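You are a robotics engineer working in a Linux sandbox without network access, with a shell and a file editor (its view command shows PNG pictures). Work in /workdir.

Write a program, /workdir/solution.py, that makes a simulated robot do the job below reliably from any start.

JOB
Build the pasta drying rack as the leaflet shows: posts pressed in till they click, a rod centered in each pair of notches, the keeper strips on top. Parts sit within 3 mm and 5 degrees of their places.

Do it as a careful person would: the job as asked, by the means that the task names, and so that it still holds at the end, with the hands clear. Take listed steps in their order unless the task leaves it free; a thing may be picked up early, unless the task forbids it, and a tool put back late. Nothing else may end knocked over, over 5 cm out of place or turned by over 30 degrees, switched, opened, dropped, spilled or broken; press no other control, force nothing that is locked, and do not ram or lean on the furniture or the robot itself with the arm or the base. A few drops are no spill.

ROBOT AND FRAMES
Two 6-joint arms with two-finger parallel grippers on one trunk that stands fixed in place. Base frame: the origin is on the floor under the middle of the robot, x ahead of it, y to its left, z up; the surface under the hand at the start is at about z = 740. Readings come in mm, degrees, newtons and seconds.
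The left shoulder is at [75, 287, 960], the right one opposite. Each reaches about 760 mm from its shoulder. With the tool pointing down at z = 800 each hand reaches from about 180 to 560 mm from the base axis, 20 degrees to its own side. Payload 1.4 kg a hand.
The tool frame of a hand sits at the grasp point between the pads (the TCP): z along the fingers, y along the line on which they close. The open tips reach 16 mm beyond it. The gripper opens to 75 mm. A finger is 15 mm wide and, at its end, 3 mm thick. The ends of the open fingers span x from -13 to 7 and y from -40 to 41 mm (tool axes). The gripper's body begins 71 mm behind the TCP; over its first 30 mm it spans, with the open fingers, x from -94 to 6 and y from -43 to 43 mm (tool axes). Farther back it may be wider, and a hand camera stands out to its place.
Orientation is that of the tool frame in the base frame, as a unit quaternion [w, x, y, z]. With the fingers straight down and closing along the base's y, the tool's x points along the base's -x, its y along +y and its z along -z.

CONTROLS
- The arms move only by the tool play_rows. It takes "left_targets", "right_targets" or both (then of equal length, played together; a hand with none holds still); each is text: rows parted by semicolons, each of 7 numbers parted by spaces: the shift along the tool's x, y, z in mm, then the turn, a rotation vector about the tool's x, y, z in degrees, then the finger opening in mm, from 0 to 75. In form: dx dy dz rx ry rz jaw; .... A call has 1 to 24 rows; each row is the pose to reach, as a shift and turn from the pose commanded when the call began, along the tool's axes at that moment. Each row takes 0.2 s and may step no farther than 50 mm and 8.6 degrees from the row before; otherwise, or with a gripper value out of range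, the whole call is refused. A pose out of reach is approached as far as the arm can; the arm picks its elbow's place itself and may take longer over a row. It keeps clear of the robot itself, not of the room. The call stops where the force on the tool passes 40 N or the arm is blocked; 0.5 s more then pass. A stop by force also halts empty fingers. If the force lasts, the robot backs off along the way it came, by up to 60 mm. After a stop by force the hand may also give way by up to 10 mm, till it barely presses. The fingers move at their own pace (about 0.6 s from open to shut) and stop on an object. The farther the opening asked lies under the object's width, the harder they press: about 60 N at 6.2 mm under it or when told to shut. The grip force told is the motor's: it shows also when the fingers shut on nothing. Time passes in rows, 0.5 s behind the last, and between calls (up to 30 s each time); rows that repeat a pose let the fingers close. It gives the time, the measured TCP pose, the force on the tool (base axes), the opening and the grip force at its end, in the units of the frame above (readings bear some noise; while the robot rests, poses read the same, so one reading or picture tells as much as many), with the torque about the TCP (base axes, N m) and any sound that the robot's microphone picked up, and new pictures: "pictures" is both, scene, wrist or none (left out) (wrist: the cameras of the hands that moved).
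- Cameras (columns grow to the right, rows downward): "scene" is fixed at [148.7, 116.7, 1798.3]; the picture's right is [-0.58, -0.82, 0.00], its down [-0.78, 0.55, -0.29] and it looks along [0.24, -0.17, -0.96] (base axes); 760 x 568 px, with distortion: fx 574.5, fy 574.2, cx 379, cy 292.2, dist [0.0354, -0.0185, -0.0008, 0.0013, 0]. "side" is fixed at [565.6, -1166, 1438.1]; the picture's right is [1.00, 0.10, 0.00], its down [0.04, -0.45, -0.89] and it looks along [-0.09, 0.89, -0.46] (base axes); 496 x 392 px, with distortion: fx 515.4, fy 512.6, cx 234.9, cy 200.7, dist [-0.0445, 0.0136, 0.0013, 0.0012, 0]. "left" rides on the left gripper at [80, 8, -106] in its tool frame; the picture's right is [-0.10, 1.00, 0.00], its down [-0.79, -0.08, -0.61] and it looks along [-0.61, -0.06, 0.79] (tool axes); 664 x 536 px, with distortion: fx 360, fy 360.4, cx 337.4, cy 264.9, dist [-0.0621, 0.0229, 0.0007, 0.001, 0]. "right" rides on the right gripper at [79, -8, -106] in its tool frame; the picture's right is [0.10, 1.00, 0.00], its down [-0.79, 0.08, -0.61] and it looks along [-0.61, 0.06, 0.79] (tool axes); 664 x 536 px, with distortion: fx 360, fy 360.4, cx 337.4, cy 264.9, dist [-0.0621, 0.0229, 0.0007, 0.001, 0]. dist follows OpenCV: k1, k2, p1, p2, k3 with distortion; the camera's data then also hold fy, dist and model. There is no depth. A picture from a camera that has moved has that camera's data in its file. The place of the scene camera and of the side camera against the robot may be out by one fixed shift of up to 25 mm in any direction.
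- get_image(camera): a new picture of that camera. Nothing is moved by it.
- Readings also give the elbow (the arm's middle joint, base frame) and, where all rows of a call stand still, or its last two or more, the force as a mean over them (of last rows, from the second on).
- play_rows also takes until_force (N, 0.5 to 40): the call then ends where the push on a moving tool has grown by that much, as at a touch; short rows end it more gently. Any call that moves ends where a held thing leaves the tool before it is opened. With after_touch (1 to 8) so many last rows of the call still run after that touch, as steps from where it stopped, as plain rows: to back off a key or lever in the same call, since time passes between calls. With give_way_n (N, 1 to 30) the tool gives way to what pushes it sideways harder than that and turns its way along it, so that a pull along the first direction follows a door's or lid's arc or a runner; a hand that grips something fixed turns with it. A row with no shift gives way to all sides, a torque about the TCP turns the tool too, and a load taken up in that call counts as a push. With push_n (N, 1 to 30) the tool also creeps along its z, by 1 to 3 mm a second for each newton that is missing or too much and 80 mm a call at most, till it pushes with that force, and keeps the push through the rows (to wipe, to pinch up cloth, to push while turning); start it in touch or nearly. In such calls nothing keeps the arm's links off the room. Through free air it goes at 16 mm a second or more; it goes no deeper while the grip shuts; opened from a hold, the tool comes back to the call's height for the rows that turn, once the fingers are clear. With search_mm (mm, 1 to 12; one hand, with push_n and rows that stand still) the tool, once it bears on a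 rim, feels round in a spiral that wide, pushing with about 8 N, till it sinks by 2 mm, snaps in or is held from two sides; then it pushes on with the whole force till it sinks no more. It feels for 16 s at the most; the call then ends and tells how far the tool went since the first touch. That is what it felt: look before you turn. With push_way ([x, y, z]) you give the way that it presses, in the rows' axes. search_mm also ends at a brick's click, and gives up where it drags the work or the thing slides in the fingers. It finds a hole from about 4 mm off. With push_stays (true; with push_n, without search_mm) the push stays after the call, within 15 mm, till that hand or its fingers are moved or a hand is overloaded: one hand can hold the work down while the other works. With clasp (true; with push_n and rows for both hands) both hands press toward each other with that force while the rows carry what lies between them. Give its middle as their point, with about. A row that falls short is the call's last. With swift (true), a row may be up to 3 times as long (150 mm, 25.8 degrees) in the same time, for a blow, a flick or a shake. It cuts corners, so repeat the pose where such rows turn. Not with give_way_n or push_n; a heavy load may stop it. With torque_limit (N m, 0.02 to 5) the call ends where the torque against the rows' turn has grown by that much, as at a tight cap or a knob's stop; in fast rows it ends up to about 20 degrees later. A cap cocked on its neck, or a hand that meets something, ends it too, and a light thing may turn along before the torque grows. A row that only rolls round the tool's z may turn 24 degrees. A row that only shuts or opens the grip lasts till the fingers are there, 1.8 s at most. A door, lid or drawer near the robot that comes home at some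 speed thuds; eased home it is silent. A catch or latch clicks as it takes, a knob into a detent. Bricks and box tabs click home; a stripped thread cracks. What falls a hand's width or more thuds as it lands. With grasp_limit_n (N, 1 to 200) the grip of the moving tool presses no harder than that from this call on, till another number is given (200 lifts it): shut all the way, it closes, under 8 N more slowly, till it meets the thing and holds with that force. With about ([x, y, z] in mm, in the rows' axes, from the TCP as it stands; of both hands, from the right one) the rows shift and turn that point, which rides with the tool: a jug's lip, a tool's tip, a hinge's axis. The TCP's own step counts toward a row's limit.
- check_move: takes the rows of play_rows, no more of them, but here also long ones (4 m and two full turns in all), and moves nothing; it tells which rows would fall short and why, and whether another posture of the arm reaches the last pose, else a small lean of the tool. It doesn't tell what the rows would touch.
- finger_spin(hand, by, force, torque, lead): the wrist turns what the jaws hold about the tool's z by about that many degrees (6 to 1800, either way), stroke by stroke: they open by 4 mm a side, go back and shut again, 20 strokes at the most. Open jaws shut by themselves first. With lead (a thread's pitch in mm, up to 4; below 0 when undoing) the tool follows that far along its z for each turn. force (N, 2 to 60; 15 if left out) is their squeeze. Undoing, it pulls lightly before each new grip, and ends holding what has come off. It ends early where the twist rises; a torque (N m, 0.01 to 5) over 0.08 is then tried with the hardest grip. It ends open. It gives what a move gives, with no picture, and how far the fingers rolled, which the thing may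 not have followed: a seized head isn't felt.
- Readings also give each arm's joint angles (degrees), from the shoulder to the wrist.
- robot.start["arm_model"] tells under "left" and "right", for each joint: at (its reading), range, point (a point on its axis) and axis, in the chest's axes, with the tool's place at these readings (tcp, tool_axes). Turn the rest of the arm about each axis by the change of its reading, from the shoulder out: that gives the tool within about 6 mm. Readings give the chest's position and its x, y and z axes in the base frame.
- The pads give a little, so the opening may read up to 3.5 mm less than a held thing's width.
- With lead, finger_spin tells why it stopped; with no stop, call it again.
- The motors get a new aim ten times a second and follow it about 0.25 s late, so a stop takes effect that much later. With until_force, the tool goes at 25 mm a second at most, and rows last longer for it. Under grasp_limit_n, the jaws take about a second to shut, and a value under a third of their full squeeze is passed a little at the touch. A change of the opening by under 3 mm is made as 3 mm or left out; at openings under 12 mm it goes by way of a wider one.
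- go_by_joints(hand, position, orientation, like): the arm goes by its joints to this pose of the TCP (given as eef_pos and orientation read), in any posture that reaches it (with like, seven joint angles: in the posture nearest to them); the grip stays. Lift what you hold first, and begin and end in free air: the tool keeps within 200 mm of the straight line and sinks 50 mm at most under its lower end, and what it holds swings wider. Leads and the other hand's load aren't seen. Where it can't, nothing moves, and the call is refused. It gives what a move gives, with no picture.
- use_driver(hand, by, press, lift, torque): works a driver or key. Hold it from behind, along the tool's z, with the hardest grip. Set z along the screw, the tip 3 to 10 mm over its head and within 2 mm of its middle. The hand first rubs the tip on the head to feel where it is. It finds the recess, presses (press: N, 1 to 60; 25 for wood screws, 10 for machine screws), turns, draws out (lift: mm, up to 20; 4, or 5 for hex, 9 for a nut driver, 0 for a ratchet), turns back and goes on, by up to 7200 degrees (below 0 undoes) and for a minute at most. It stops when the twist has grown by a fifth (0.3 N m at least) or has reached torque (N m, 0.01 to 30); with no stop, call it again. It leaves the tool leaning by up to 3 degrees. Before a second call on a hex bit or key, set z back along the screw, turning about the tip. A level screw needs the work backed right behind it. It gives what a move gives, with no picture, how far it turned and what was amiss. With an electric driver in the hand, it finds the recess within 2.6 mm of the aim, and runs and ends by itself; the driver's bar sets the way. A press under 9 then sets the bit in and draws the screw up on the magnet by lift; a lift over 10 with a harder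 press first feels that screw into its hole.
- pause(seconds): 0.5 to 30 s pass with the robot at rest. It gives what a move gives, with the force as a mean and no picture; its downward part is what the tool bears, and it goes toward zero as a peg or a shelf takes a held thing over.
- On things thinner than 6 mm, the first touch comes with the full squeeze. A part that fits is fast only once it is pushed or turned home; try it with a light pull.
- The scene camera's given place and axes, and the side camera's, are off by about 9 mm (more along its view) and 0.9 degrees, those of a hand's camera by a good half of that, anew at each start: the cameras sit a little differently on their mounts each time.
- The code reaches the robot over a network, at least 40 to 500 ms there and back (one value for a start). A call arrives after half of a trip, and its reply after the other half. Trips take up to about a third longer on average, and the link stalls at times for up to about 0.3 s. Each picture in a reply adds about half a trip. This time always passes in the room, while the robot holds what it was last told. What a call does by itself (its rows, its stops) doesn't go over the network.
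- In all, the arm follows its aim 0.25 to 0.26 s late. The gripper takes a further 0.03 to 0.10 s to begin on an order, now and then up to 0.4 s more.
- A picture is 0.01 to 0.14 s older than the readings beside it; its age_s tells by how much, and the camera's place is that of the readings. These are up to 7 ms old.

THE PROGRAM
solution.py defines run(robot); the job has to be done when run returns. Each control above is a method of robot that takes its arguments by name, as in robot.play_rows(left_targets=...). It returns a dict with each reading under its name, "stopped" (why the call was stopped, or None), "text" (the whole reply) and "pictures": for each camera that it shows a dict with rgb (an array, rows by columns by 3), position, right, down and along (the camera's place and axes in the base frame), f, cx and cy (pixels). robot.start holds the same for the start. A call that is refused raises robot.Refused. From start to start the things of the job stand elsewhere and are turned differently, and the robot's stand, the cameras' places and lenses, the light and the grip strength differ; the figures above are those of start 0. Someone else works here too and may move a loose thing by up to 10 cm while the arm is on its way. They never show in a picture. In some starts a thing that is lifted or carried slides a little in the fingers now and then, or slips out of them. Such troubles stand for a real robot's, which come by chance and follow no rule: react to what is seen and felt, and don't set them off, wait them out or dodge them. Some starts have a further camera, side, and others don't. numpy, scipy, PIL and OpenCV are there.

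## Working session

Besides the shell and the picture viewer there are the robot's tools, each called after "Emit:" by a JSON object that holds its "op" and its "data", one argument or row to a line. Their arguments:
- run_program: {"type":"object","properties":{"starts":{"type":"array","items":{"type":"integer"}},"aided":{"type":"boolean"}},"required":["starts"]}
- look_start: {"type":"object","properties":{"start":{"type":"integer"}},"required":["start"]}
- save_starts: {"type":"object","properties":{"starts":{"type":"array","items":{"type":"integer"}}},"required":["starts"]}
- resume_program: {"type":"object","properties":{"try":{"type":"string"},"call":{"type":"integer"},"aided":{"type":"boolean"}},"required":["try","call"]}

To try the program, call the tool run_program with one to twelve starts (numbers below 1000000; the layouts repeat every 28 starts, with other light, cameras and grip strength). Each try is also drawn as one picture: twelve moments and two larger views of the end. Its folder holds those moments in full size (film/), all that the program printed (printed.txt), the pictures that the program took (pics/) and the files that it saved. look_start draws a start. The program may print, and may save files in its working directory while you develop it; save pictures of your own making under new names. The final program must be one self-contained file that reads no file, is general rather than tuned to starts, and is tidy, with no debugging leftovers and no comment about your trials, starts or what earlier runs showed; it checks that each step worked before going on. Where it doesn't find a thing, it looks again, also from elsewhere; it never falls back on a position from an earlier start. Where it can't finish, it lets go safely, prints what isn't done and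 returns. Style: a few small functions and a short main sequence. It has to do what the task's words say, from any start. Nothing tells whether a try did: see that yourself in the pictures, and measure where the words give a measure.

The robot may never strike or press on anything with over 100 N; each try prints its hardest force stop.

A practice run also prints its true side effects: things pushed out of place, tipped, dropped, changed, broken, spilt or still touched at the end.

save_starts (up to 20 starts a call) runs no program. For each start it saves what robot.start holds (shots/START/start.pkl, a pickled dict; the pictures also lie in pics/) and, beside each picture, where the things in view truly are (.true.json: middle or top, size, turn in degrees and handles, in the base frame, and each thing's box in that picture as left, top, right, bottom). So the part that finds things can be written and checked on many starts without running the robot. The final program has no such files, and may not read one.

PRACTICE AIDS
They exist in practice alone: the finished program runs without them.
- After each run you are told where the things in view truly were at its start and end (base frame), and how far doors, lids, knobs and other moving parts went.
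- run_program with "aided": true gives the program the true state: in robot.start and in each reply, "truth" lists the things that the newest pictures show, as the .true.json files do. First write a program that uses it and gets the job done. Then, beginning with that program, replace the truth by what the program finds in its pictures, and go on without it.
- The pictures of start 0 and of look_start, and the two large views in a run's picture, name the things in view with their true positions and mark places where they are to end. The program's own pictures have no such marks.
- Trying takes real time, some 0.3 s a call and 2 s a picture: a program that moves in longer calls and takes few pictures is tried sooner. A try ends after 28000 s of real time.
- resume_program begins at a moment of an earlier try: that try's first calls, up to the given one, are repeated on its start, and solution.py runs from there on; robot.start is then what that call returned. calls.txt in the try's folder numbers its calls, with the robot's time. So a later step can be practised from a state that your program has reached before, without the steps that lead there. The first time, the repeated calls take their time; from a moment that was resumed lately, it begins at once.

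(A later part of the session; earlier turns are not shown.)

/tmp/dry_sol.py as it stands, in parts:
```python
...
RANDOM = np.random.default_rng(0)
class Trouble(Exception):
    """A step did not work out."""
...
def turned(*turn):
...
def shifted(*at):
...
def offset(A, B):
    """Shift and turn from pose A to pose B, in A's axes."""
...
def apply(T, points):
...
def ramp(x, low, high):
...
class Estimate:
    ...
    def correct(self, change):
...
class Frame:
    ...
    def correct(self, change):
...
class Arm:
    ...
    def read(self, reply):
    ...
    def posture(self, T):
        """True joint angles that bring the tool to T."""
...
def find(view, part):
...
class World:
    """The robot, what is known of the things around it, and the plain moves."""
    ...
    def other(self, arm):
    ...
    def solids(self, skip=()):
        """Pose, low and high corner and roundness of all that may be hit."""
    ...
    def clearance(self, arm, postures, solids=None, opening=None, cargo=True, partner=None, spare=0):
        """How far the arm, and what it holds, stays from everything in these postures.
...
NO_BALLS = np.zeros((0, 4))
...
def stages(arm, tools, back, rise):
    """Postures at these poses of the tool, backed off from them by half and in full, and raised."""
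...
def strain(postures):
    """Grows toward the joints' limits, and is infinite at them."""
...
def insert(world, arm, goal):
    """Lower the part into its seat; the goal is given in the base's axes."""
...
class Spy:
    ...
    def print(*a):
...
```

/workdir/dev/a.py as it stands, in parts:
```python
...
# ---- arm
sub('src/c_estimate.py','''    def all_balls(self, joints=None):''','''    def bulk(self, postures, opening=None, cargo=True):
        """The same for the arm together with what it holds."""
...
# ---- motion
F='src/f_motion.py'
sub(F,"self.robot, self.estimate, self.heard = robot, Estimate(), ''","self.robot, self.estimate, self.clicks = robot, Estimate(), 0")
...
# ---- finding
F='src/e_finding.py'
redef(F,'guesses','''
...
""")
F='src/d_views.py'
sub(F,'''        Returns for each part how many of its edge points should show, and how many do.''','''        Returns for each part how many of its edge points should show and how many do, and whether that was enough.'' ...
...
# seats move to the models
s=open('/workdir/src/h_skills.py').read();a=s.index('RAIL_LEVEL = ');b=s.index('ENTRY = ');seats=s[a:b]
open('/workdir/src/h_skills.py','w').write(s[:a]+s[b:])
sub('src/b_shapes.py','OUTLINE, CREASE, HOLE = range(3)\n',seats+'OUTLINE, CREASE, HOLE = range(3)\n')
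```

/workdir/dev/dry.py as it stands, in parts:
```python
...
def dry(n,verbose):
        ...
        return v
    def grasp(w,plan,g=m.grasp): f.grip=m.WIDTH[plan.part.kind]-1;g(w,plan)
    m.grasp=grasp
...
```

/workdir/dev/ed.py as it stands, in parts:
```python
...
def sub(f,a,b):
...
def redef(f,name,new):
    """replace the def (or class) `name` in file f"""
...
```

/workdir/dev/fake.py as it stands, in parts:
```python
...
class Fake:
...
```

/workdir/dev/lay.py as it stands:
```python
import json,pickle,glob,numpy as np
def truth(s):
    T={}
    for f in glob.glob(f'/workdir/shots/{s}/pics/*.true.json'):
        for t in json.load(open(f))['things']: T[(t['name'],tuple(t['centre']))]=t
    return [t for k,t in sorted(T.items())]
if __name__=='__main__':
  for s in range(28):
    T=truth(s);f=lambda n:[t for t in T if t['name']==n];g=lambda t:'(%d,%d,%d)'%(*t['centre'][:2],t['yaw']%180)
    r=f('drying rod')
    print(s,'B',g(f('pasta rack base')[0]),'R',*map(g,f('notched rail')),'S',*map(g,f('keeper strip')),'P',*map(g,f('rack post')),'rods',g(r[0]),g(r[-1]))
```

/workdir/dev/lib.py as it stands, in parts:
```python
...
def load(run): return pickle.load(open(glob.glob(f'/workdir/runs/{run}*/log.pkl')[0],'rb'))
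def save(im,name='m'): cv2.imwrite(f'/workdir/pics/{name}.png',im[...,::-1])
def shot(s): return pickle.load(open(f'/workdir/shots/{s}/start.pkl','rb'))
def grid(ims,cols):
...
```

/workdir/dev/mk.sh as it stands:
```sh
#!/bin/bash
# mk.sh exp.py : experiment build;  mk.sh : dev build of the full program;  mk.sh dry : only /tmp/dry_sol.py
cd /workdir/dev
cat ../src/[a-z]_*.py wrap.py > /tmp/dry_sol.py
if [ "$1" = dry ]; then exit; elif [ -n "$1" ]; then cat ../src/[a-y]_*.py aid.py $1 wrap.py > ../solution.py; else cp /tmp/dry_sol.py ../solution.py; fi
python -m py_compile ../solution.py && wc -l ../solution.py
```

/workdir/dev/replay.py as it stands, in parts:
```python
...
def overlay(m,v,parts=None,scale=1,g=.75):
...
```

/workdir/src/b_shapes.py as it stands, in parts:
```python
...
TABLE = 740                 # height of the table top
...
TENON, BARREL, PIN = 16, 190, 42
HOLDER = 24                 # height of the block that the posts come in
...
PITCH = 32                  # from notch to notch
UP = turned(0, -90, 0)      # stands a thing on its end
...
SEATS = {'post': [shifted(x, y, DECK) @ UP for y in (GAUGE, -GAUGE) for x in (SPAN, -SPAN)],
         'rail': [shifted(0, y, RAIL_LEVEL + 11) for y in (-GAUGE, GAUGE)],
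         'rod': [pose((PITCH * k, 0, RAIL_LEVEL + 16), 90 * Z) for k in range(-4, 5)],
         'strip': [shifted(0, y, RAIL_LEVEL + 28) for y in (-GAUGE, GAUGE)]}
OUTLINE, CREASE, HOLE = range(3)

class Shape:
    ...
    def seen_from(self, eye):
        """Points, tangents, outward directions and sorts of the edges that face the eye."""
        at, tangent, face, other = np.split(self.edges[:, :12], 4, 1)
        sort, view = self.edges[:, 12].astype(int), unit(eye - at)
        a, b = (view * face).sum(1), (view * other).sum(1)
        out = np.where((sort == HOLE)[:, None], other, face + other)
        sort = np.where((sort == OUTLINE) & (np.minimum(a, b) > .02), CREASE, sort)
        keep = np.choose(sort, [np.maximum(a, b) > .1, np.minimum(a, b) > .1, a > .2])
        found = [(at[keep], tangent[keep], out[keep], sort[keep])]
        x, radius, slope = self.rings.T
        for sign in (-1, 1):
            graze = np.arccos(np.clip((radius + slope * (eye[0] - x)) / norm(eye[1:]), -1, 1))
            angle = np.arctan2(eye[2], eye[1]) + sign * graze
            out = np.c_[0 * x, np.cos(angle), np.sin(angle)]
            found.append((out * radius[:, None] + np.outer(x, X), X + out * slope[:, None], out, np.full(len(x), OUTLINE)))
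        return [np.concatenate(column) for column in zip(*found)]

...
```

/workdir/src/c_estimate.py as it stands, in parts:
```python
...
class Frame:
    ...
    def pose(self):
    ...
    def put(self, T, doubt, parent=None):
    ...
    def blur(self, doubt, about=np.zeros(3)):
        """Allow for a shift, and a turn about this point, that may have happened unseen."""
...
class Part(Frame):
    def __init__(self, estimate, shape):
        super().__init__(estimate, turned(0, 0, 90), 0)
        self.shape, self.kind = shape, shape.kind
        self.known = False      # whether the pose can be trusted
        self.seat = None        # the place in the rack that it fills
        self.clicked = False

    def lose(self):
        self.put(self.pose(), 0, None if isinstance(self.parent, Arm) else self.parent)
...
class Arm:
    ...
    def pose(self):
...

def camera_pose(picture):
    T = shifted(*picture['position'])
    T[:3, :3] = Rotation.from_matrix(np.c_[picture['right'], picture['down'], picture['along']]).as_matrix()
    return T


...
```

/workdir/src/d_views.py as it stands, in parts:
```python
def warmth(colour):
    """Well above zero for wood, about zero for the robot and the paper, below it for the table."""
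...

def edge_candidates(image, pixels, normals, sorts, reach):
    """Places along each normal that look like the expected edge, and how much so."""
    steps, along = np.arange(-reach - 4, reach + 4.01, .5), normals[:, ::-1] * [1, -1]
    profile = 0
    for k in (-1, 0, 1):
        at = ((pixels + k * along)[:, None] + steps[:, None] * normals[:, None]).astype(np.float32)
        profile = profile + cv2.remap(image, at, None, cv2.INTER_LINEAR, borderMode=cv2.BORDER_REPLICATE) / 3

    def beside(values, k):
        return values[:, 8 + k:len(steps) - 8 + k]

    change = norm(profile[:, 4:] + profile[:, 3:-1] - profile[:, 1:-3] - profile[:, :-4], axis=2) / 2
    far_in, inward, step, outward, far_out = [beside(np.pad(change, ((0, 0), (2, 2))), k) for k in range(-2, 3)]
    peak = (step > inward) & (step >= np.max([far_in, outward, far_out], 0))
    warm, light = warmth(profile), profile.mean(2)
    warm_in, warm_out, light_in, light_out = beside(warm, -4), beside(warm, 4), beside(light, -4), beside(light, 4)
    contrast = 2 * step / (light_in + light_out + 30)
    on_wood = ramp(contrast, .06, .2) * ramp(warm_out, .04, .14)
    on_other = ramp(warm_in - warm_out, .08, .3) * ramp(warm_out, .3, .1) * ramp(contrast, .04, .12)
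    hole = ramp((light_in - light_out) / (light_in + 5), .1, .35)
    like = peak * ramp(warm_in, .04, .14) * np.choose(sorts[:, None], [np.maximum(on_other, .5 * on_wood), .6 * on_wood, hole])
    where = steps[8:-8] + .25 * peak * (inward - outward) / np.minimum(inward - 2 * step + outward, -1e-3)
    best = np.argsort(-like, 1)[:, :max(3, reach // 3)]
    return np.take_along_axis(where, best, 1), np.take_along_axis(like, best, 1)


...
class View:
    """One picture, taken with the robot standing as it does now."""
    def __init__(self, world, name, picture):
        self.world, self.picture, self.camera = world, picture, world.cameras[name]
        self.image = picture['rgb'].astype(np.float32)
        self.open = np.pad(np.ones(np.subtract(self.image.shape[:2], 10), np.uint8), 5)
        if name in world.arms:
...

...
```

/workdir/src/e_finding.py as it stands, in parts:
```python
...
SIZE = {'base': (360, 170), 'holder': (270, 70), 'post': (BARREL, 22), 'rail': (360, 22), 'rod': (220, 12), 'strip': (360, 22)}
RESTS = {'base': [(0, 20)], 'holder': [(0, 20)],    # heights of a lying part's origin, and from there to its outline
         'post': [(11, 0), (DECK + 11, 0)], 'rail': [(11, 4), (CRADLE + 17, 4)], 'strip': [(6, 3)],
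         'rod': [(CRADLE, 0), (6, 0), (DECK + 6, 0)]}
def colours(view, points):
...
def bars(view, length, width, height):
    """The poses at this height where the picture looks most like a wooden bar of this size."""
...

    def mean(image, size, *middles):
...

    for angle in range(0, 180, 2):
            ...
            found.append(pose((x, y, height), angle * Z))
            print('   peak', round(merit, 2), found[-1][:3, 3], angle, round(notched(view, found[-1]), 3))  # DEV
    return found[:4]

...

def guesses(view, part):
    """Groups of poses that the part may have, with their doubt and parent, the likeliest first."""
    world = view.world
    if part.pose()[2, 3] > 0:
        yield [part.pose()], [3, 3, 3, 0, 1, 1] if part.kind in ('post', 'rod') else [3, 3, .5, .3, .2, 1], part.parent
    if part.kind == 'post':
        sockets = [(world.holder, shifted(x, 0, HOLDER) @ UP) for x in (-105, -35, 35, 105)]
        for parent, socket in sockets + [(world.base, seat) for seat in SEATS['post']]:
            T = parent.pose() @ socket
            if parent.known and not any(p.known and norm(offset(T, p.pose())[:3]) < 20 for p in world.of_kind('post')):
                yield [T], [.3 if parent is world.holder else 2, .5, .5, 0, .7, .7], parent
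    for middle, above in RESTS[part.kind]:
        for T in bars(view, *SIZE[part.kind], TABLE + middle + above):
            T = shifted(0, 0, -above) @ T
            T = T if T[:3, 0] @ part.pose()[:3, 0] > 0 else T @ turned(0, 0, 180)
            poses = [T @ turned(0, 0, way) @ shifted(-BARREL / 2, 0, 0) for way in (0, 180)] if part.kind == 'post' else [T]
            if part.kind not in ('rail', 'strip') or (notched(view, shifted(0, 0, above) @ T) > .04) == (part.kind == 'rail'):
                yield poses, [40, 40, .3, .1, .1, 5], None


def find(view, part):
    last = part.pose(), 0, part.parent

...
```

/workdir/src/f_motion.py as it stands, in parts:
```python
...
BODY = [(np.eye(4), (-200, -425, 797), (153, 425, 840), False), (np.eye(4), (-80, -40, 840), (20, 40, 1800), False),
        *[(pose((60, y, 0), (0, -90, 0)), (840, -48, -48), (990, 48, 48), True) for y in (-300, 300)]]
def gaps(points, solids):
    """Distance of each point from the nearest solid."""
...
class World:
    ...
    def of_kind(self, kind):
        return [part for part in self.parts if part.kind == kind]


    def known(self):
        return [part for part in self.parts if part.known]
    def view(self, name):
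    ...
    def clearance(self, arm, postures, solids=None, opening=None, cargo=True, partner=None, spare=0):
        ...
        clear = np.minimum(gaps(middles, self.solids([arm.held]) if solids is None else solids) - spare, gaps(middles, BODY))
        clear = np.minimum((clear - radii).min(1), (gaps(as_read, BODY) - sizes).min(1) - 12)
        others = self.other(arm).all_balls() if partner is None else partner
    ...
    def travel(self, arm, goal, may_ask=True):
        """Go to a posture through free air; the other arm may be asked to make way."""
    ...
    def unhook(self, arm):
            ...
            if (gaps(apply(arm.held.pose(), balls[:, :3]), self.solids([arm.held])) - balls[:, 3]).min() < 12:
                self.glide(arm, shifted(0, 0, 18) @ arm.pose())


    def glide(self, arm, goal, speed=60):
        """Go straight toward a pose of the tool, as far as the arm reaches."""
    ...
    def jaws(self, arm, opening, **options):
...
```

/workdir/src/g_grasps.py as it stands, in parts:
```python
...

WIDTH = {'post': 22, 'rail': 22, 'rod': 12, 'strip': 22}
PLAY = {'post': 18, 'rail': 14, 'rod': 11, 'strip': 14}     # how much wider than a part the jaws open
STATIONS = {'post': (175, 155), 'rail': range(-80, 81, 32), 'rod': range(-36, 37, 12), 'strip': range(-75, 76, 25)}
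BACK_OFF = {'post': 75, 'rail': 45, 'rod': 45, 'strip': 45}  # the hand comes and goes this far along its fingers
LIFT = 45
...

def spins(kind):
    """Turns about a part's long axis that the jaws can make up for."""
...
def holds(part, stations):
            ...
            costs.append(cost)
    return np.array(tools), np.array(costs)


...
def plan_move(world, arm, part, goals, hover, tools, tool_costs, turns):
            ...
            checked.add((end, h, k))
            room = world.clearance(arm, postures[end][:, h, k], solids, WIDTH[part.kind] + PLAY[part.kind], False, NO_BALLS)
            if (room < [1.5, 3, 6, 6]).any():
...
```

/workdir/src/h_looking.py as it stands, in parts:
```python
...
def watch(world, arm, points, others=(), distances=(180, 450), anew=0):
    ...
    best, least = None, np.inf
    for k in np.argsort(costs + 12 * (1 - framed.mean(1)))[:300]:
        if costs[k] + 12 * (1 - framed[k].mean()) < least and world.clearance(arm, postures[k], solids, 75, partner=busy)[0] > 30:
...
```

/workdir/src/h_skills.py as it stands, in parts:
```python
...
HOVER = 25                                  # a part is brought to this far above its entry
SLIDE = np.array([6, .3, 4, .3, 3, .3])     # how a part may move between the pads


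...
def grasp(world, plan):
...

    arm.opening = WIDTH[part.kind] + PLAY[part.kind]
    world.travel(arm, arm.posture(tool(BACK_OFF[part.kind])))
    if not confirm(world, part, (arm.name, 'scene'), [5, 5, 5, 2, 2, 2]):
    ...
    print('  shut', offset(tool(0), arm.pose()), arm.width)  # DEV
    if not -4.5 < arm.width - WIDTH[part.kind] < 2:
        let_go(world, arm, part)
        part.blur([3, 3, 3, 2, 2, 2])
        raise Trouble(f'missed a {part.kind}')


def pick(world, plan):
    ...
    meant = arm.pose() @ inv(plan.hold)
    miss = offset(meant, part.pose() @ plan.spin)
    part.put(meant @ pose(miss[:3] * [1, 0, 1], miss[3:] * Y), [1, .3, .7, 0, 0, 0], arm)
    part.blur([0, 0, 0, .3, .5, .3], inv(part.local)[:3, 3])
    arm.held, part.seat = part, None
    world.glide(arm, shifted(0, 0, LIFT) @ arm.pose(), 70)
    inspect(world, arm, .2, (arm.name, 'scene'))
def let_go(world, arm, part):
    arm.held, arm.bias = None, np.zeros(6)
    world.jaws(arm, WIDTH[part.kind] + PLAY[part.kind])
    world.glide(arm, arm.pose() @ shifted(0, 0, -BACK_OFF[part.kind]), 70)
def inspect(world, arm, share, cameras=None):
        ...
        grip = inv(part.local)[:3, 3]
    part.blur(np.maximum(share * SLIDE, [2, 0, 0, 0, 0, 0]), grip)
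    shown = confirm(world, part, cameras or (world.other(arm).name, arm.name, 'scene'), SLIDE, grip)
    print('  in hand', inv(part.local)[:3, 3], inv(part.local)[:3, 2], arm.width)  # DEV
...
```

```bash
cd /workdir/dev; export OMP_NUM_THREADS=1 OPENBLAS_NUM_THREADS=1; cp -r ../src /workdir/src_014; python - <<'E'
from ed import *
# white balance, glossy edges
sub('src/d_views.py','''def edge_candidates(''','''def balanced(rgb):
    """The picture without its colour cast, going by the table's teal."""
    image = rgb.astype(np.float32)
    table = image[(warmth(image) < -.22) & (image[..., 1] > .8 * image[..., 2])]
    colour = np.median(table, 0) if len(table) > 8000 else TEAL
    return image * np.clip(TEAL * colour[1] / colour, .85, 1.2).astype(np.float32)


def edge_candidates(''')
sub('src/d_views.py',"picture['rgb'].astype(np.float32)\n","balanced(picture['rgb'])\n")
sub('src/c_estimate.py',"def camera_pose(","TEAL = np.array([.605, 1, .97])\n\n\ndef camera_pose(")
sub('src/d_views.py','''    like = peak * ramp(warm_in, .04, .14) * np.choose(sorts[:, None], [np.maximum(on_other, .5 * on_wood), .6 * on_wood, hole])
''','''    outline, crease, hole = ramp(warm_in, .04, .14) * [np.maximum(on_other, .5 * on_wood), .6 * on_wood, hole]
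    grey = .5 * ramp(warm_in, -.15, -.08) * np.maximum(on_other, ramp((light_out - light_in) / (light_out + 5), .1, .35))
    like = peak * np.choose(sorts[:, None], [outline, crease, hole, np.maximum(outline, grey)])
''')
sub('src/b_shapes.py',"OUTLINE, CREASE, HOLE = range(3)","OUTLINE, CREASE, HOLE, GLOSSY = range(4)    # sorts of edges; glossy: the outline of dark wood, which may look grey")
sub('src/b_shapes.py','''        found = [(at[keep], tangent[keep], out[keep], sort[keep])]
''','''        sort[(sort == OUTLINE) & (self.kind == 'strip')] = GLOSSY
        found = [(at[keep], tangent[keep], out[keep], sort[keep])]
''')
# telling bars apart
redef('src/e_finding.py','notched','''
def could_be(view, kind, T):
    """Rails are told from strips by their notches, and rods from their cradle by being pale."""
    along = np.arange(-4.5 * PITCH, 4.5 * PITCH, 2)
    colour = colours(view, np.array([apply(T, np.c_[along, 0 * along + y, 0 * along]) for y in range(-12, 13, 4)]))
    warm, light = warmth(colour) > .05, np.log(colour.mean(2) + 5)
    if kind == 'rod':
        print('   pale', np.average(light[3] - light[::6].min(0), weights=warm[3] * (np.abs(along) < 100) + 1e-6))  # DEV
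        return np.average(light[3] - light[::6].min(0), weights=warm[3] * (np.abs(along) < 100) + 1e-6) > .2
    wave = (light - cv2.blur(light, (PITCH // 2, 1))) * warm
    notched = np.abs(wave @ np.exp(2j * np.pi * along / PITCH)).mean() > .04 * warm.sum(1).max()
    return kind != ('strip' if notched else 'rail')
''')
sub('src/e_finding.py',", angle, round(notched(view, found[-1]), 3))  # DEV",", angle)  # DEV")
redef('src/e_finding.py','guesses','''
def guesses(view, part):
    """Groups of poses that the part may have, with their doubt and parent, the likeliest first."""
    world = view.world
    unmoved = [([part.pose()], [3, 3, 3, 0, 1, 1] if part.kind in ('post', 'rod') else [3, 3, .5, .3, .2, 1], part.parent)]
    if part.pose()[2, 3] > 0 and (part.parent or part.kind == 'base'):
        yield unmoved.pop()
    if part.kind == 'post':
        sockets = [(world.holder, shifted(x, 0, HOLDER) @ UP) for x in (-105, -35, 35, 105)]
        for parent, socket in sockets + [(world.base, seat) for seat in SEATS['post']]:
            T = parent.pose() @ socket
            if parent.known and not any(p.known and norm(offset(T, p.pose())[:3]) < 20 for p in world.of_kind('post')):
                yield [T], [.3 if parent is world.holder else 2, .5, .5, 0, .7, .7], parent
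    for middle, above in RESTS[part.kind]:
        for T in bars(view, *SIZE[part.kind], TABLE + middle + above):
            if could_be(view, part.kind, T):
                T = shifted(0, 0, -above) @ T @ turned(0, 0, 180 * (T[:3, 0] @ part.pose()[:3, 0] < 0))
                poses = [T @ turned(0, 0, way) @ shifted(-BARREL / 2, 0, 0) for way in (0, 180)] if part.kind == 'post' else [T]
                yield poses, [40, 40, .3, .1, .1, 5], None
    if part.pose()[2, 3] > 0:
        yield from unmoved
''')
# grasps
sub('src/g_grasps.py','''WIDTH = {'post': 22, 'rail': 22, 'rod': 12, 'strip': 22}
PLAY = {'post': 18, 'rail': 14, 'rod': 11, 'strip': 14}     # how much wider than a part the jaws open
''','''JAWS = {'post': (22, 40), 'rail': (22, 36), 'tooth': (19, 28), 'rod': (12, 23), 'strip': (22, 36)}
''')
sub('src/g_grasps.py','''def spins(kind):''','''def jaws_for(kind, hold):
    """The width of what this hold closes on, and how wide the jaws open for it."""
    return JAWS['tooth' if kind == 'rail' and abs(hold[0, 1]) > .7 else kind]


def spins(kind):''')
sub('src/g_grasps.py','''    return np.array(tools), np.array(costs)
''','''    for station, tilt, flip in itertools.product(range(-80, 81, 32), range(-30, 31, 10), (-90, 90)) if part.kind == 'rail' else ():
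        tools.append(pose((station, 0, 1.5 + abs(tilt) / 9), (180 + tilt, 0, 0)) @ pose(-16 * Z, flip * Z))     # by a tooth
        costs.append(12 + (station / 45) ** 2 + (tilt / 20) ** 2)
    return np.array(tools), np.array(costs) + RANDOM.uniform(1, 2, len(costs)) * part.setbacks
''')
sub('src/g_grasps.py',"WIDTH[part.kind] + PLAY[part.kind], False","jaws_for(part.kind, tools[h])[1], False")
sub('src/c_estimate.py',"        self.clicked = False\n","        self.clicked = False\n        self.setbacks = 0       # failed tries at taking hold of it; they call for another grasp or another part\n")
sub('src/h_skills.py','''    arm.opening = WIDTH[part.kind] + PLAY[part.kind]
    world.travel(''','''    width, arm.opening = jaws_for(part.kind, plan.hold)
    part.setbacks += 1
    world.travel(''')
sub('src/h_skills.py','''arm.width - WIDTH[part.kind] < 2:''','''arm.width - width < 2:''')
sub('src/h_skills.py','''        raise Trouble(f'missed a {part.kind}')
''','''        raise Trouble(f'missed a {part.kind}')
    part.setbacks -= 1
''')
sub('src/h_skills.py','''    miss = offset(meant, part.pose() @ plan.spin)
    part.put(meant @ pose(miss[:3] * [1, 0, 1], miss[3:] * Y), [1, .3, .7, 0, 0, 0], arm)
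    part.blur([0, 0, 0, .3, .5, .3], inv(part.local)[:3, 3])
''','''    miss, across = offset(meant, part.pose() @ plan.spin), np.abs(plan.hold[:3, 1])
    part.put(meant @ pose(miss[:3] * (1 - across), miss[3:] * across), np.r_[1 - .7 * across, 0, 0, 0], arm)
    part.blur(np.r_[0, 0, 0, .3 + .2 * across], inv(part.local)[:3, 3])
''')
sub('src/h_skills.py',"world.jaws(arm, WIDTH[part.kind] + PLAY[part.kind])","world.jaws(arm, jaws_for(part.kind, inv(part.pose()) @ arm.pose())[1])")
sub('src/h_skills.py',"SLIDE = np.array([6, .3, 4, .3, 3, .3])     # how a part may move between the pads\n","")
sub('src/h_skills.py','''    part.blur(np.maximum(share * SLIDE, [2, 0, 0, 0, 0, 0]), grip)
''','''    across = np.abs(part.local[1, :3]) > .7
    slide = np.r_[np.where(across, .3, (6, 4, 4)), np.where(across, 3, .3)]
    part.blur(np.maximum(share * slide, [slide[0] / 3, 0, 0, 0, 0, 0]), grip)
''')
sub('src/h_skills.py',"'scene'), SLIDE, grip)","'scene'), slide, grip)")
sub('src/h_looking.py',"mean(1)))[:300]:","mean(1)))[:1500]:")
sub('src/f_motion.py',"(gaps(as_read, BODY) - sizes).min(1) - 12)","(gaps(as_read, BODY) - sizes).min(1) - 14)")
sub('src/f_motion.py',"for part in self.parts if part.kind == kind]\n\n\n","for part in self.parts if part.kind == kind]\n\n")
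sub('src/f_motion.py',"@ arm.pose())\n\n\n    def glide","@ arm.pose())\n\n    def glide")
sub('dev/dry.py',"m.WIDTH[plan.part.kind]-1","m.jaws_for(plan.part.kind,plan.hold)[0]-1")
E
grep -n "WIDTH\|PLAY\|SLIDE" ../src/*.py; ./mk.sh dry; (python dry.py 13 -v | cut -c1-200 | grep -v rod > /tmp/d13.txt &  python dry.py 17 -v | cut -c1-200 | grep -v rod; wait; cat /tmp/d13.txt)
```

```text
fill post [160.  62.] right 1.7 [175.   0.   0.] [-0.77  0.   -0.64] t 62.60000000000001
fill post [-160.   62.] right 1.2 [175.   0.   0.] [-0.87  0.   -0.5 ] t 100.40000000000002
press left 11.5 44.83906917258855 [-0.97 -0.26  0.  ]
press right 11.4 44.84470148101085 [-0.97  0.   -0.26]
berth [367.  14.] [367.  14.] 87.99999992695577 87.99999992695577 1.529320980621816 1.529320980621816 [ 140. -586.  830.  587.]
fill post [160. -62.] right 2.6 [175.   0.   0.] [-0.64  0.   -0.77] t 218.00000000000009
fill post [-160.  -62.] right 1.4 [175.   0.   0.] [-0.87  0.   -0.5 ] t 256.60000000000014
press right 14.2 32.11861315823007 [-0.94  0.   -0.34]
press left 14.3 31.944615698485325 [-0.94 -0.32 -0.12]
fill rail [  0. -62.] right 4.7 [8.28 0.   9.2 ] [ 0.64  0.   -0.77] t 359.20000000000005
fill rail [ 0. 62.] right 21.9 [-16.    -8.    18.69] [ 0.    0.5  -0.87] t 406.40000000000003
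fill strip [  0. -62.] right 3.9 [-11.91   0.    14.2 ] [ 0.64  0.   -0.77] t 794.1999999999997
fill strip [ 0. 62.] right 2.2 [ 8.46  0.   14.66] [-0.5   0.   -0.87] t 835.5999999999997
The rack is built.
17 The rack is built. cpu 35 sim 886 r1.7 r1.2 r2.6 r1.4 r4.7 r21.9 l1.9 l1.7 l1.4 l1.3 l1.4 l1.4 l1.4 l1.6 l2.0 r3.9 r2.2 | 0 aside []
fill post [160.  62.] left 3.3 [175.   0.   0.] [-0.57  0.   -0.82] t 57.6
fill post [-160.   62.] right 1.0 [175.   0.   0.] [-0.87  0.   -0.5 ] t 92.00000000000001
press left 11.6 44.80142764560641 [-0.97 -0.13 -0.22]
press left 14.0 32.68122887521678 [-0.94 -0.32  0.12]
berth [376. 157.] [350. 167.] 86.99999983766267 86.99999983766267 3.3456351327282796 3.936830969209206 [ 179. -433.  833.  758.]
aside rail left 0.4 [348.64 435.29 775.  ] 4.3
pull [(np.float64(3.6), array([50.,  0.,  0.]), array([-0.57,  0.53, -0.63])), (np.float64(3.8), array([50.,  0.,  0.]), array([-0.5 ,  0.56, -0.66]))]
pulled [-0. -0.  0.  0.  0.  0.]
fill post [160. -62.] left 3.5 [175.   0.   0.] [-0.5   0.   -0.87] t 289.20000000000005
fill post [-160.  -62.] right 1.2 [175.   0.   0.] [-0.82  0.   -0.57] t 337.8
press left 13.1 35.21030897025153 [-0.94 -0.12 -0.32]
press left 16.9 27.72121939796841 [-0.91 -0.37  0.21]
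fill rail [  0. -62.] left 7.1 [-40.28   0.     9.2 ] [-0.64  0.   -0.77] t 429.99999999999994
fill: no way to bring a rail to its place
fill: no way to bring a rail to its place
fill: no way to bring a rail to its place
fill: no way to bring a rail to its place
fill: no way to bring a rail to its place
fill: no way to bring a rail to its place
```

```bash
cd /workdir/dev; export OMP_NUM_THREADS=1 OPENBLAS_NUM_THREADS=1; cat > /tmp/t13.py <<'E'
import sys;sys.path.insert(0,'/workdir/dev')
from fake import *
import lib,why
for n in (13,17,16):
  f=Fake(n);w=World(f);t=[t for t in f.start['truth'] if t['name']=='notched rail'][0];p=w.of_kind('rail')[0];p.put(pose((*t['centre'][:2],751),t['yaw']%180*Z),0)
  print(n,t['centre'])
  for arm in w.arms.values():
    o=w.other(arm);o.q=o.rest;o.correct(0);arm.width=arm.opening=28
    for station in (-80,-16,16,80):
      for tilt in range(0,51,10):
        for flip in(-90,90):
          T=p.pose()@pose((station,0,1.5+abs(tilt)/9),(180+tilt,0,0))@pose(-16*Z,flip*Z)
          Q=stages(arm,T,45,45);s=strain(Q).max()
          if s<30:
            c=w.clearance(arm,Q,w.solids(),28,False,NO_BALLS)
            if c.min()>-8: print(arm.name,station,tilt,flip,round(s,1),Q[0].round(),c.round(),why.why(lib,w,arm,Q[c.argmin()]))
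E
python /tmp/t13.py
```

```text
13 [173.0, 183.0, 751.0]
left -80 0 -90 0.2 [-52.  18.  49.  23.   0. -51.] [-6. -4. -3. -3.] body:-4(103) table:12(47) own:49(0)
left -80 10 -90 0.1 [-47.  24.  42.  30.  -7. -45.] [ 5.  5.  7. -1.] body:1(83) own:49(0) table:58(54)
left -80 20 -90 0.2 [-43.  32.  35.  39. -13. -40.] [11. 12. 15. -0.] body:2(83) own:48(0) table:58(54)
left -80 30 -90 0.4 [-40.  40.  26.  47. -18. -35.] [13. 17. 23.  0.] body:2(83) own:48(0) table:58(54)
left -80 40 -90 1.0 [-37.  49.  18.  57. -22. -29.] [13. 21. 30.  1.] body:3(83) own:47(0) table:58(54)
left -80 50 -90 3.1 [-36.  59.   9.  67. -26. -24.] [ 1. 16. 30.  2.] table:1(77) body:24(87) own:46(0)
left -16 0 -90 0.6 [-40.  10.  60.  20.   0. -39.] [-5. -3. -2. -2.] body:-3(103) table:12(47) own:49(0)
left -16 10 -90 0.3 [-36.  19.  52.  28.  -6. -34.] [6. 6. 8. 0.] body:2(83) own:49(0) table:58(54)
left -16 20 -90 0.2 [-32.  27.  44.  36. -10. -29.] [12. 13. 16.  1.] body:3(83) own:49(0) table:58(54)
left -16 30 -90 0.3 [-29.  37.  35.  45. -14. -25.] [13. 18. 24.  2.] body:4(83) own:48(0) table:58(54)
left -16 40 -90 0.8 [-27.  46.  26.  54. -17. -21.] [13. 22. 30.  2.] body:4(83) own:48(0) table:58(54)
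left -16 50 -90 2.2 [-26.  56.  18.  64. -19. -17.] [ 1. 16. 30.  3.] table:1(77) body:24(86) own:48(0)
left 16 0 -90 1.0 [-33.   7.  64.  19.   0. -32.] [-4. -3. -1. -1.] body:-2(103) table:12(47) own:49(0)
left 16 10 -90 0.4 [-29.  16.  56.  27.  -5. -27.] [6. 7. 9. 1.] body:3(83) own:49(0) table:58(54)
left 16 20 -90 0.2 [-25.  26.  47.  35.  -8. -23.] [13. 13. 17.  2.] body:4(83) own:49(0) table:58(54)
left 16 30 -90 0.3 [-23.  35.  39.  44. -11. -19.] [13. 18. 25.  2.] body:4(83) own:49(0) table:58(54)
left 16 40 -90 0.7 [-21.  45.  30.  54. -13. -16.] [13. 22. 30.  3.] body:5(83) own:48(0) table:58(54)
left 16 50 -90 1.9 [-20.  55.  21.  63. -15. -13.] [ 1. 16. 30.  4.] table:1(77) body:25(86) own:48(0)
left 80 20 -90 0.3 [-10.  24.  52.  35.  -3.  -9.] [ 1.  8. 15.  1.] body:3(45) table:13(54) own:49(0)
left 80 30 -90 0.3 [-9. 34. 42. 44. -4. -7.] [13. 19. 26.  3.] body:5(83) own:49(0) table:58(54)
left 80 40 -90 0.7 [-9. 44. 33. 53. -5. -6.] [13. 23. 30.  4.] body:6(83) own:41(29) table:58(54)
left 80 50 -90 1.7 [-8. 54. 25. 62. -5. -5.] [ 1. 16. 30.  5.] table:1(77) body:25(86) own:49(0)
right -80 0 -90 0.4 [69. 48. -3. 45. -0. 70.] [-6. -4. -3. -3.] body:-4(103) table:12(47) own:49(0)
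right -80 10 -90 0.5 [65. 52. -9. 51.  9. 66.] [ 5.  5.  7. -1.] body:1(83) own:49(0) table:58(54)
right -80 20 -90 1.1 [ 62.  58. -17.  58.  18.  61.] [11. 12. 15. -0.] body:2(83) own:48(0) table:58(54)
right -80 30 -90 3.5 [ 59.  65. -26.  67.  26.  56.] [13. 17. 23.  0.] body:2(83) own:46(0) table:58(54)
right -16 0 -90 1.5 [ 71.  61. -30.  58.  -0.  72.] [-5. -3. -2. -2.] body:-3(103) table:13(47) own:49(0)
right -16 10 -90 3.6 [ 68.  67. -38.  65.   9.  69.] [6. 6. 8. 0.] body:2(83) own:49(0) table:58(54)
17 [177.0, 22.0, 751.0]
left -80 0 -90 0.2 [-65.  40.  11.  39.   0. -69.] [4. 5. 7. 7.] body:6(45) table:12(47) own:49(0)
left -80 10 -90 0.3 [-61.  45.   5.  44.  -9. -64.] [13. 15. 17. 10.] body:12(47) own:49(0) table:58(54)
left -80 20 -90 0.5 [-57.  50.  -2.  51. -17. -60.] [13. 21. 25. 10.] body:12(47) own:48(0) table:58(54)
left -80 30 -90 1.3 [-54.  57. -10.  59. -25. -54.] [13. 26. 31. 11.] body:13(47) own:46(0) table:58(54)
left -80 40 -90 4.3 [-52.  65. -19.  69. -32. -48.] [13. 30. 34. 11.] body:13(47) own:44(0) table:58(54)
left -16 0 -90 0.1 [-61.  31.  28.  31.   0. -65.] [-1.  1.  2.  2.] body:1(67) table:12(47) own:49(0)
left -16 10 -90 0.1 [-56.  35.  23.  37.  -9. -60.] [10. 11. 13.  5.] body:7(47) own:49(0) table:58(54)
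left -16 20 -90 0.2 [-52.  41.  16.  44. -17. -55.] [13. 17. 21.  6.] body:8(47) own:48(0) table:58(54)
left -16 30 -90 0.6 [-49.  49.   9.  52. -24. -49.] [13. 22. 29.  6.] body:8(47) own:47(0) table:58(54)
left -16 40 -90 1.7 [-47.  57.   0.  61. -30. -43.] [13. 26. 31.  7.] body:9(47) own:45(0) table:58(54)
left 16 0 -90 0.1 [-58.  26.  36.  28.   0. -62.] [-3. -1.  0.  0.] body:-1(67) table:12(47) own:49(0)
left 16 10 -90 0.1 [-53.  31.  30.  34.  -8. -57.] [ 8.  9. 11.  3.] body:5(47) own:49(0) table:58(54)
left 16 20 -90 0.2 [-49.  38.  24.  41. -16. -52.] [13. 15. 19.  3.] body:5(47) own:48(0) table:58(54)
left 16 30 -90 0.4 [-46.  45.  16.  49. -23. -46.] [13. 20. 26.  4.] body:6(47) own:47(0) table:58(54)
left 16 40 -90 1.2 [-43.  53.   8.  59. -28. -40.] [13. 24. 31.  5.] body:7(47) own:45(0) table:58(54)
left 16 50 -90 4.0 [-41.  62.  -1.  69. -33. -33.] [ 1. 16. 30.  5.] table:1(77) body:26(50) own:44(0)
left 80 0 -90 0.2 [-51.  18.  50.  23.   0. -55.] [-7. -6. -4. -4.] body:-5(67) table:12(47) own:49(0)
left 80 10 -90 0.1 [-46.  24.  43.  29.  -8. -50.] [ 3.  4.  6. -2.] body:0(47) own:49(0) table:58(54)
left 80 20 -90 0.1 [-42.  31.  36.  37. -14. -44.] [10. 11. 14. -1.] body:1(47) own:48(0) table:58(54)
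left 80 30 -90 0.3 [-38.  39.  29.  45. -20. -38.] [13. 16. 22. -0.] body:2(47) own:47(0) table:58(54)
left 80 40 -90 0.8 [-36.  48.  20.  54. -24. -32.] [13. 20. 29.  0.] body:2(47) own:46(0) table:58(54)
left 80 50 -90 2.3 [-34.  57.  12.  64. -28. -26.] [ 1. 16. 30.  1.] body:3(47) own:46(0) table:46(77)
right -80 0 -90 0.1 [56. 25. 38. 27. -0. 52.] [4. 5. 7. 7.] body:6(45) table:12(47) own:49(0)
right -80 10 -90 0.1 [51. 31. 31. 35.  7. 47.] [13. 15. 17. 10.] body:12(47) own:49(0) table:58(54)
right -80 20 -90 0.2 [48. 38. 23. 44. 14. 42.] [13. 21. 25. 10.] body:12(47) own:48(0) table:58(54)
right -80 30 -90 0.7 [45. 46. 14. 53. 19. 37.] [13. 26. 30. 11.] body:13(47) own:48(0) table:58(54)
right -80 40 -90 2.1 [43. 55.  4. 64. 24. 32.] [13. 30. 31. 11.] body:13(47) own:47(0) table:58(54)
right -16 0 -90 0.1 [62. 33. 24. 33. -0. 58.] [-1.  1.  2.  2.] body:1(67) table:12(47) own:49(0)
right -16 10 -90 0.2 [58. 39. 17. 41.  8. 54.] [10. 11. 13.  5.] body:7(47) own:49(0) table:58(54)
right -16 20 -90 0.4 [55. 45.  9. 49. 15. 49.] [13. 17. 21.  6.] body:8(47) own:48(0) table:58(54)
right -16 30 -90 1.1 [52. 53. -0. 59. 22. 44.] [13. 22. 29.  6.] body:8(47) own:47(0) table:58(54)
right -16 40 -90 4.0 [ 50.  62. -10.  69.  27.  38.] [13. 26. 33.  7.] body:9(47) own:46(0) table:58(54)
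right 16 0 -90 0.2 [65. 38. 15. 37. -0. 61.] [-3. -1.  0.  0.] body:-1(67) table:12(47) own:49(0)
right 16 10 -90 0.3 [61. 43.  8. 44.  8. 57.] [ 8.  9. 11.  3.] body:5(47) own:49(0) table:58(54)
right 16 20 -90 0.6 [58. 49.  0. 52. 16. 52.] [13. 15. 19.  3.] body:5(47) own:48(0) table:58(54)
right 16 30 -90 1.7 [55. 57. -9. 62. 23. 47.] [13. 20. 26.  4.] body:6(47) own:47(0) table:58(54)
right 80 0 -90 0.4 [69. 48. -4. 46. -0. 65.] [-7. -6. -4. -4.] body:-5(67) table:12(47) own:49(0)
right 80 10 -90 0.6 [ 65.  53. -11.  53.   9.  61.] [ 3.  4.  6. -2.] body:0(47) own:49(0) table:58(54)
right 80 20 -90 1.7 [ 62.  60. -21.  62.  17.  57.] [10. 11. 14. -1.] body:1(47) own:48(0) table:58(54)
16 [206.0, 218.0, 751.0]
left -80 0 -90 0.2 [-40.  18.  50.  23.   0. -41.] [ 4. 26. 33. 33.] body:6(45) table:12(47) own:49(0)
left -80 10 -90 0.1 [-36.  25.  41.  32.  -6. -36.] [13. 34. 35. 35.] table:13(54) body:19(45) own:49(0)
left -80 20 -90 0.2 [-33.  33.  33.  41. -11. -32.] [13. 31. 32. 33.] table:13(54) body:32(45) own:49(0)
left -80 30 -90 0.5 [-30.  42.  24.  51. -15. -27.] [13. 30. 30. 31.] table:13(54) body:32(0) own:48(0)
left -80 40 -90 1.5 [-28.  51.  14.  61. -18. -23.] [13. 30. 30. 30.] table:13(54) body:33(0) own:48(0)
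left -80 50 -90 4.9 [-27.  61.   5.  71. -21. -19.] [ 1. 16. 30. 31.] table:1(77) body:35(0) own:47(0)
left -16 0 -90 0.5 [-27.  12.  58.  20.   0. -28.] [ 4. 26. 31. 31.] body:6(45) table:12(47) own:49(0)
left -16 10 -90 0.2 [-24.  20.  49.  29.  -4. -24.] [13. 35. 38. 34.] table:13(54) body:19(45) own:49(0)
left -16 20 -90 0.2 [-21.  29.  40.  39.  -7. -21.] [13. 32. 33. 34.] table:13(54) body:31(45) own:49(0)
left -16 30 -90 0.4 [-19.  39.  31.  49. -10. -18.] [13. 30. 31. 31.] table:13(54) body:32(0) own:49(0)
left -16 40 -90 1.2 [-18.  48.  21.  59. -12. -15.] [13. 30. 30. 30.] table:13(54) body:32(0) own:49(0)
left -16 50 -90 3.6 [-17.  58.  12.  69. -14. -12.] [ 1. 16. 30. 30.] table:1(77) body:34(0) own:48(0)
left 16 0 -90 0.7 [-19.   9.  61.  19.   0. -20.] [4. 5. 5. 5.] body:6(45) table:12(47) own:49(0)
left 16 10 -90 0.3 [-16.  19.  52.  29.  -3. -17.] [13. 25. 28. 22.] table:13(54) body:19(45) own:49(0)
left 16 20 -90 0.2 [-14.  28.  43.  38.  -5. -15.] [13. 33. 34. 34.] table:13(54) body:31(45) own:49(0)
left 16 30 -90 0.4 [-13.  38.  33.  48.  -7. -12.] [13. 30. 31. 32.] table:13(54) body:32(0) own:49(0)
left 16 40 -90 1.1 [-12.  47.  24.  58.  -8. -10.] [13. 30. 30. 30.] table:13(54) body:32(0) own:49(0)
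left 16 50 -90 3.3 [-11.  57.  14.  68.  -9.  -8.] [ 1. 16. 30. 30.] table:1(77) body:34(0) own:49(0)
left 80 10 -90 0.3 [-0. 17. 54. 28. -0. -1.] [-3.  1.  5. -3.] body:-1(45) own:49(0) table:58(54)
left 80 20 -90 0.2 [-0. 27. 45. 38. -0. -1.] [13. 31. 34. 23.] table:13(54) body:25(45) own:49(0)
left 80 30 -90 0.4 [ 0. 37. 35. 48. -0. -1.] [13. 31. 31. 32.] table:13(54) body:32(0) own:49(0)
left 80 40 -90 1.1 [ 0. 47. 26. 57. -1. -1.] [13. 30. 30. 30.] table:13(54) body:32(0) own:49(0)
left 80 50 -90 3.0 [ 0. 56. 16. 67. -1. -1.] [ 1. 16. 30. 30.] table:1(77) body:34(0) own:49(0)
right -80 0 -90 0.9 [ 66.  58. -23.  55.  -0.  65.] [ 4. 26. 31. 31.] body:6(45) table:13(47) own:49(0)
right -80 10 -90 2.6 [ 63.  64. -33.  64.   9.  62.] [13. 33. 33. 33.] table:13(54) body:19(45) own:49(0)
```

```bash
cd /workdir/dev; export OMP_NUM_THREADS=1 OPENBLAS_NUM_THREADS=1; python - <<'E'
from ed import *
redef('src/g_grasps.py','stages','''
def raised(poses, rise):
    """Poses lifted by so much, and out from under the robot's plate if they are near it."""
    poses = poses.copy()
    poses[..., :3, 3] += rise * Z + np.clip(220 - poses[..., :1, 3], 0, .6 * rise) * X
    return poses


def stages(arm, tools, back, rise):
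    """Postures at these poses of the tool, backed off from them by half and in full, and raised."""
    return arm.posture(np.array([tools, tools @ shifted(0, 0, -back / 2), tools @ shifted(0, 0, -back), raised(tools, rise)]))
''')
sub('src/h_skills.py',"shifted(0, 0, LIFT) @ arm.pose(), 70","raised(arm.pose(), LIFT), 70")
E
./mk.sh dry; (python dry.py 13 -v | cut -c1-200 | grep -v rod > /tmp/d13.txt &  python dry.py 17 16 0 -v | cut -c1-200 | grep "rail\|built"; wait; cat /tmp/d13.txt)
cat > det.py <<'E'
from fake import *
import sys,time,builtins,replay,lib,json
def one(d,verbose):
    n=int(re.findall(r'\d+$',d)[0]);f=Fake(n%28);T=f.start['truth']
    if 'start' in d:
        L=load(d);f.start=L[0][2];w=World(f)
        for a in w.arms.values(): a.read(L[6][2])
        P=L[7][2]['pictures']['scene'];P['rgb']=cv2.imdecode(P['rgb'],1)
    else: f.start=shot(n);w=World(f);P=f.start['pictures']['scene']
    v=View(w,'scene',P);t0=time.time();log=[]
    lib.print=print if verbose else (lambda *a,**k:log.append(a))
    for k in('base','holder','post','rail','strip','rod'):
        for p in w.of_kind(k):
            if not find(v,p): break
    E=[];o='';sh=w.base.pose()[:2,3]-[t for t in T if 'base' in t['name']][0]['centre'][:2] if w.base.known else 0
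    for p in w.parts:
        c=[t for t in T if t['name'].split()[-1]==p.kind]
        if not p.known: o+=' -'+p.kind;continue
        if not c or p.kind=='post': continue
        C=np.array([t['centre'][:2] for t in c],float)
        if p.kind=='rod': C=np.linspace(C[0],C[-1],9) if len(C)==9 else C
        E.append((p.kind,min(p.pose()[:2,3]-sh-C,key=norm)+sh))
    m=np.median([e for k,e in E],0);bad=[(k,np.round(e-m)) for k,e in E if norm(e-m)>15]
    print(d,'%.0fs'%(time.time()-t0),'shift',m,'missing',o,'bad',bad,'pale',np.round([a[1] for a in log if 'pale' in a[0]],2),flush=True)
    return replay.overlay(lib,v)
if __name__=='__main__':
    import re
    ns=sys.argv[1:];save(grid([one(n,len(ns)<2) for n in ns],min(2,len(ns))))
E
python det.py 014_start29 014_start34
```

```text
fill rail [  0. -62.] right 4.7 [8.28 0.   9.2 ] [ 0.64  0.   -0.77] t 359.20000000000005
fill rail [ 0. 62.] right 22.1 [-16.    -8.    18.69] [ 0.    0.5  -0.87] t 406.40000000000003
   NOROUTE right ['fill', 'install', 'insert', 'travel'] [49. 51. -8. 70. 21. 41.] body:15(145) rail6:26(13) table:44(145) -> [  71.   16.  -10.   75.  -29. -110.] post5:24(144) post4:24(120) other:36
The rack is built.
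17 The rack is built. cpu 43 sim 907 r1.7 r1.2 r2.6 r1.4 r4.7 r22.1 l1.9 l1.7 l1.4 l1.3 l1.4 l1.4 l1.4 l1.6 l2.0 r3.9 r2.2 | 0 aside []
aside rail left 0.5 [439.34 495.76 775.  ] 3.5
aside rail right 2.5 [ 527.87 -334.17  751.  ] 2.0
fill rail [  0. -62.] left 5.6 [-40.28   0.     9.2 ] [-0.64  0.   -0.77] t 495.7999999999997
fill rail [ 0. 62.] right 2.7 [8.28 0.   9.2 ] [ 0.64  0.   -0.77] t 537.3999999999997
The rack is built.
16 The rack is built. cpu 44 sim 1013 l2.5 r1.0 l2.6 r1.1 l5.6 r2.7 l1.4 l1.4 l1.4 l1.5 l1.5 l1.6 l1.7 l1.9 l2.1 l6.6 l4.3 | 2 aside []
aside rail right 0.3 [ 397.   -521.47  751.  ] 1.7
aside rail left 0.3 [423.89 265.1  775.  ] 1.8
fill rail [  0. -62.] right 3.3 [8.28 0.   9.2 ] [ 0.64  0.   -0.77] t 451.39999999999975
fill rail [ 0. 62.] left 1.8 [-9.35  0.    9.5 ] [-0.57  0.   -0.82] t 492.5999999999997
The rack is built.
0 The rack is built. cpu 30 sim 953 r1.9 r1.1 r2.1 r1.2 r3.3 l1.8 l1.9 l1.7 l1.6 l1.5 l1.4 l1.5 l1.5 l1.5 l1.6 r3.0 r1.8 | 2 aside []
fill post [160.  62.] left 3.3 [175.   0.   0.] [-0.57  0.   -0.82] t 57.6
fill post [-160.   62.] right 1.0 [175.   0.   0.] [-0.87  0.   -0.5 ] t 92.00000000000001
press left 11.6 44.80142764560641 [-0.97 -0.13 -0.22]
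press left 14.0 32.68122887521678 [-0.94 -0.32  0.12]
berth [376. 157.] [350. 167.] 86.99999983766267 86.99999983766267 3.3456351327282796 3.936830969209206 [ 179. -433.  833.  758.]
aside rail left 0.4 [348.64 435.29 775.  ] 4.3
pull [(np.float64(3.6), array([50.,  0.,  0.]), array([-0.57,  0.53, -0.63])), (np.float64(3.8), array([50.,  0.,  0.]), array([-0.5 ,  0.56, -0.66]))]
pulled [-0. -0.  0.  0.  0.  0.]
fill post [160. -62.] left 3.5 [175.   0.   0.] [-0.5   0.   -0.87] t 289.20000000000005
fill post [-160.  -62.] right 1.2 [175.   0.   0.] [-0.82  0.   -0.57] t 337.8
press left 13.1 35.21030897025153 [-0.94 -0.12 -0.32]
press left 16.9 27.72121939796841 [-0.91 -0.37  0.21]
fill rail [  0. -62.] left 7.1 [-40.28   0.     9.2 ] [-0.64  0.   -0.77] t 429.99999999999994
aside rail left 13.0 [348.64 435.29 775.  ] 4.3
fill rail [ 0. 62.] left 4.3 [-41.35   0.     9.5 ] [-0.57  0.   -0.82] t 518.4
fill strip [  0. -62.] left 7.6 [-38.09   0.    14.2 ] [-0.64  0.   -0.77] t 898.5999999999992
fill strip [ 0. 62.] right 2.4 [-11.91   0.    14.2 ] [ 0.64  0.   -0.77] t 948.7999999999993
The rack is built.
13 The rack is built. cpu 39 sim 996 l3.3 r1.0 l3.5 r1.2 l7.1 l4.3 l1.1 l1.0 l1.0 l1.1 l1.1 l1.1 l1.2 l1.3 l1.3 l7.6 r2.4 | 2 aside []
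014_start29 11s shift [ 8.38 27.77] missing  -rod -rod -rod -rod -rod bad [('rod', array([ 23., -74.]))] pale [1.03 1.01 0.91 0.38]
014_start34 11s shift [-15.8  -14.64] missing  bad [] pale [1.44 1.58 1.66 1.46 1.41 1.58 1.53 1.66 1.68]
```

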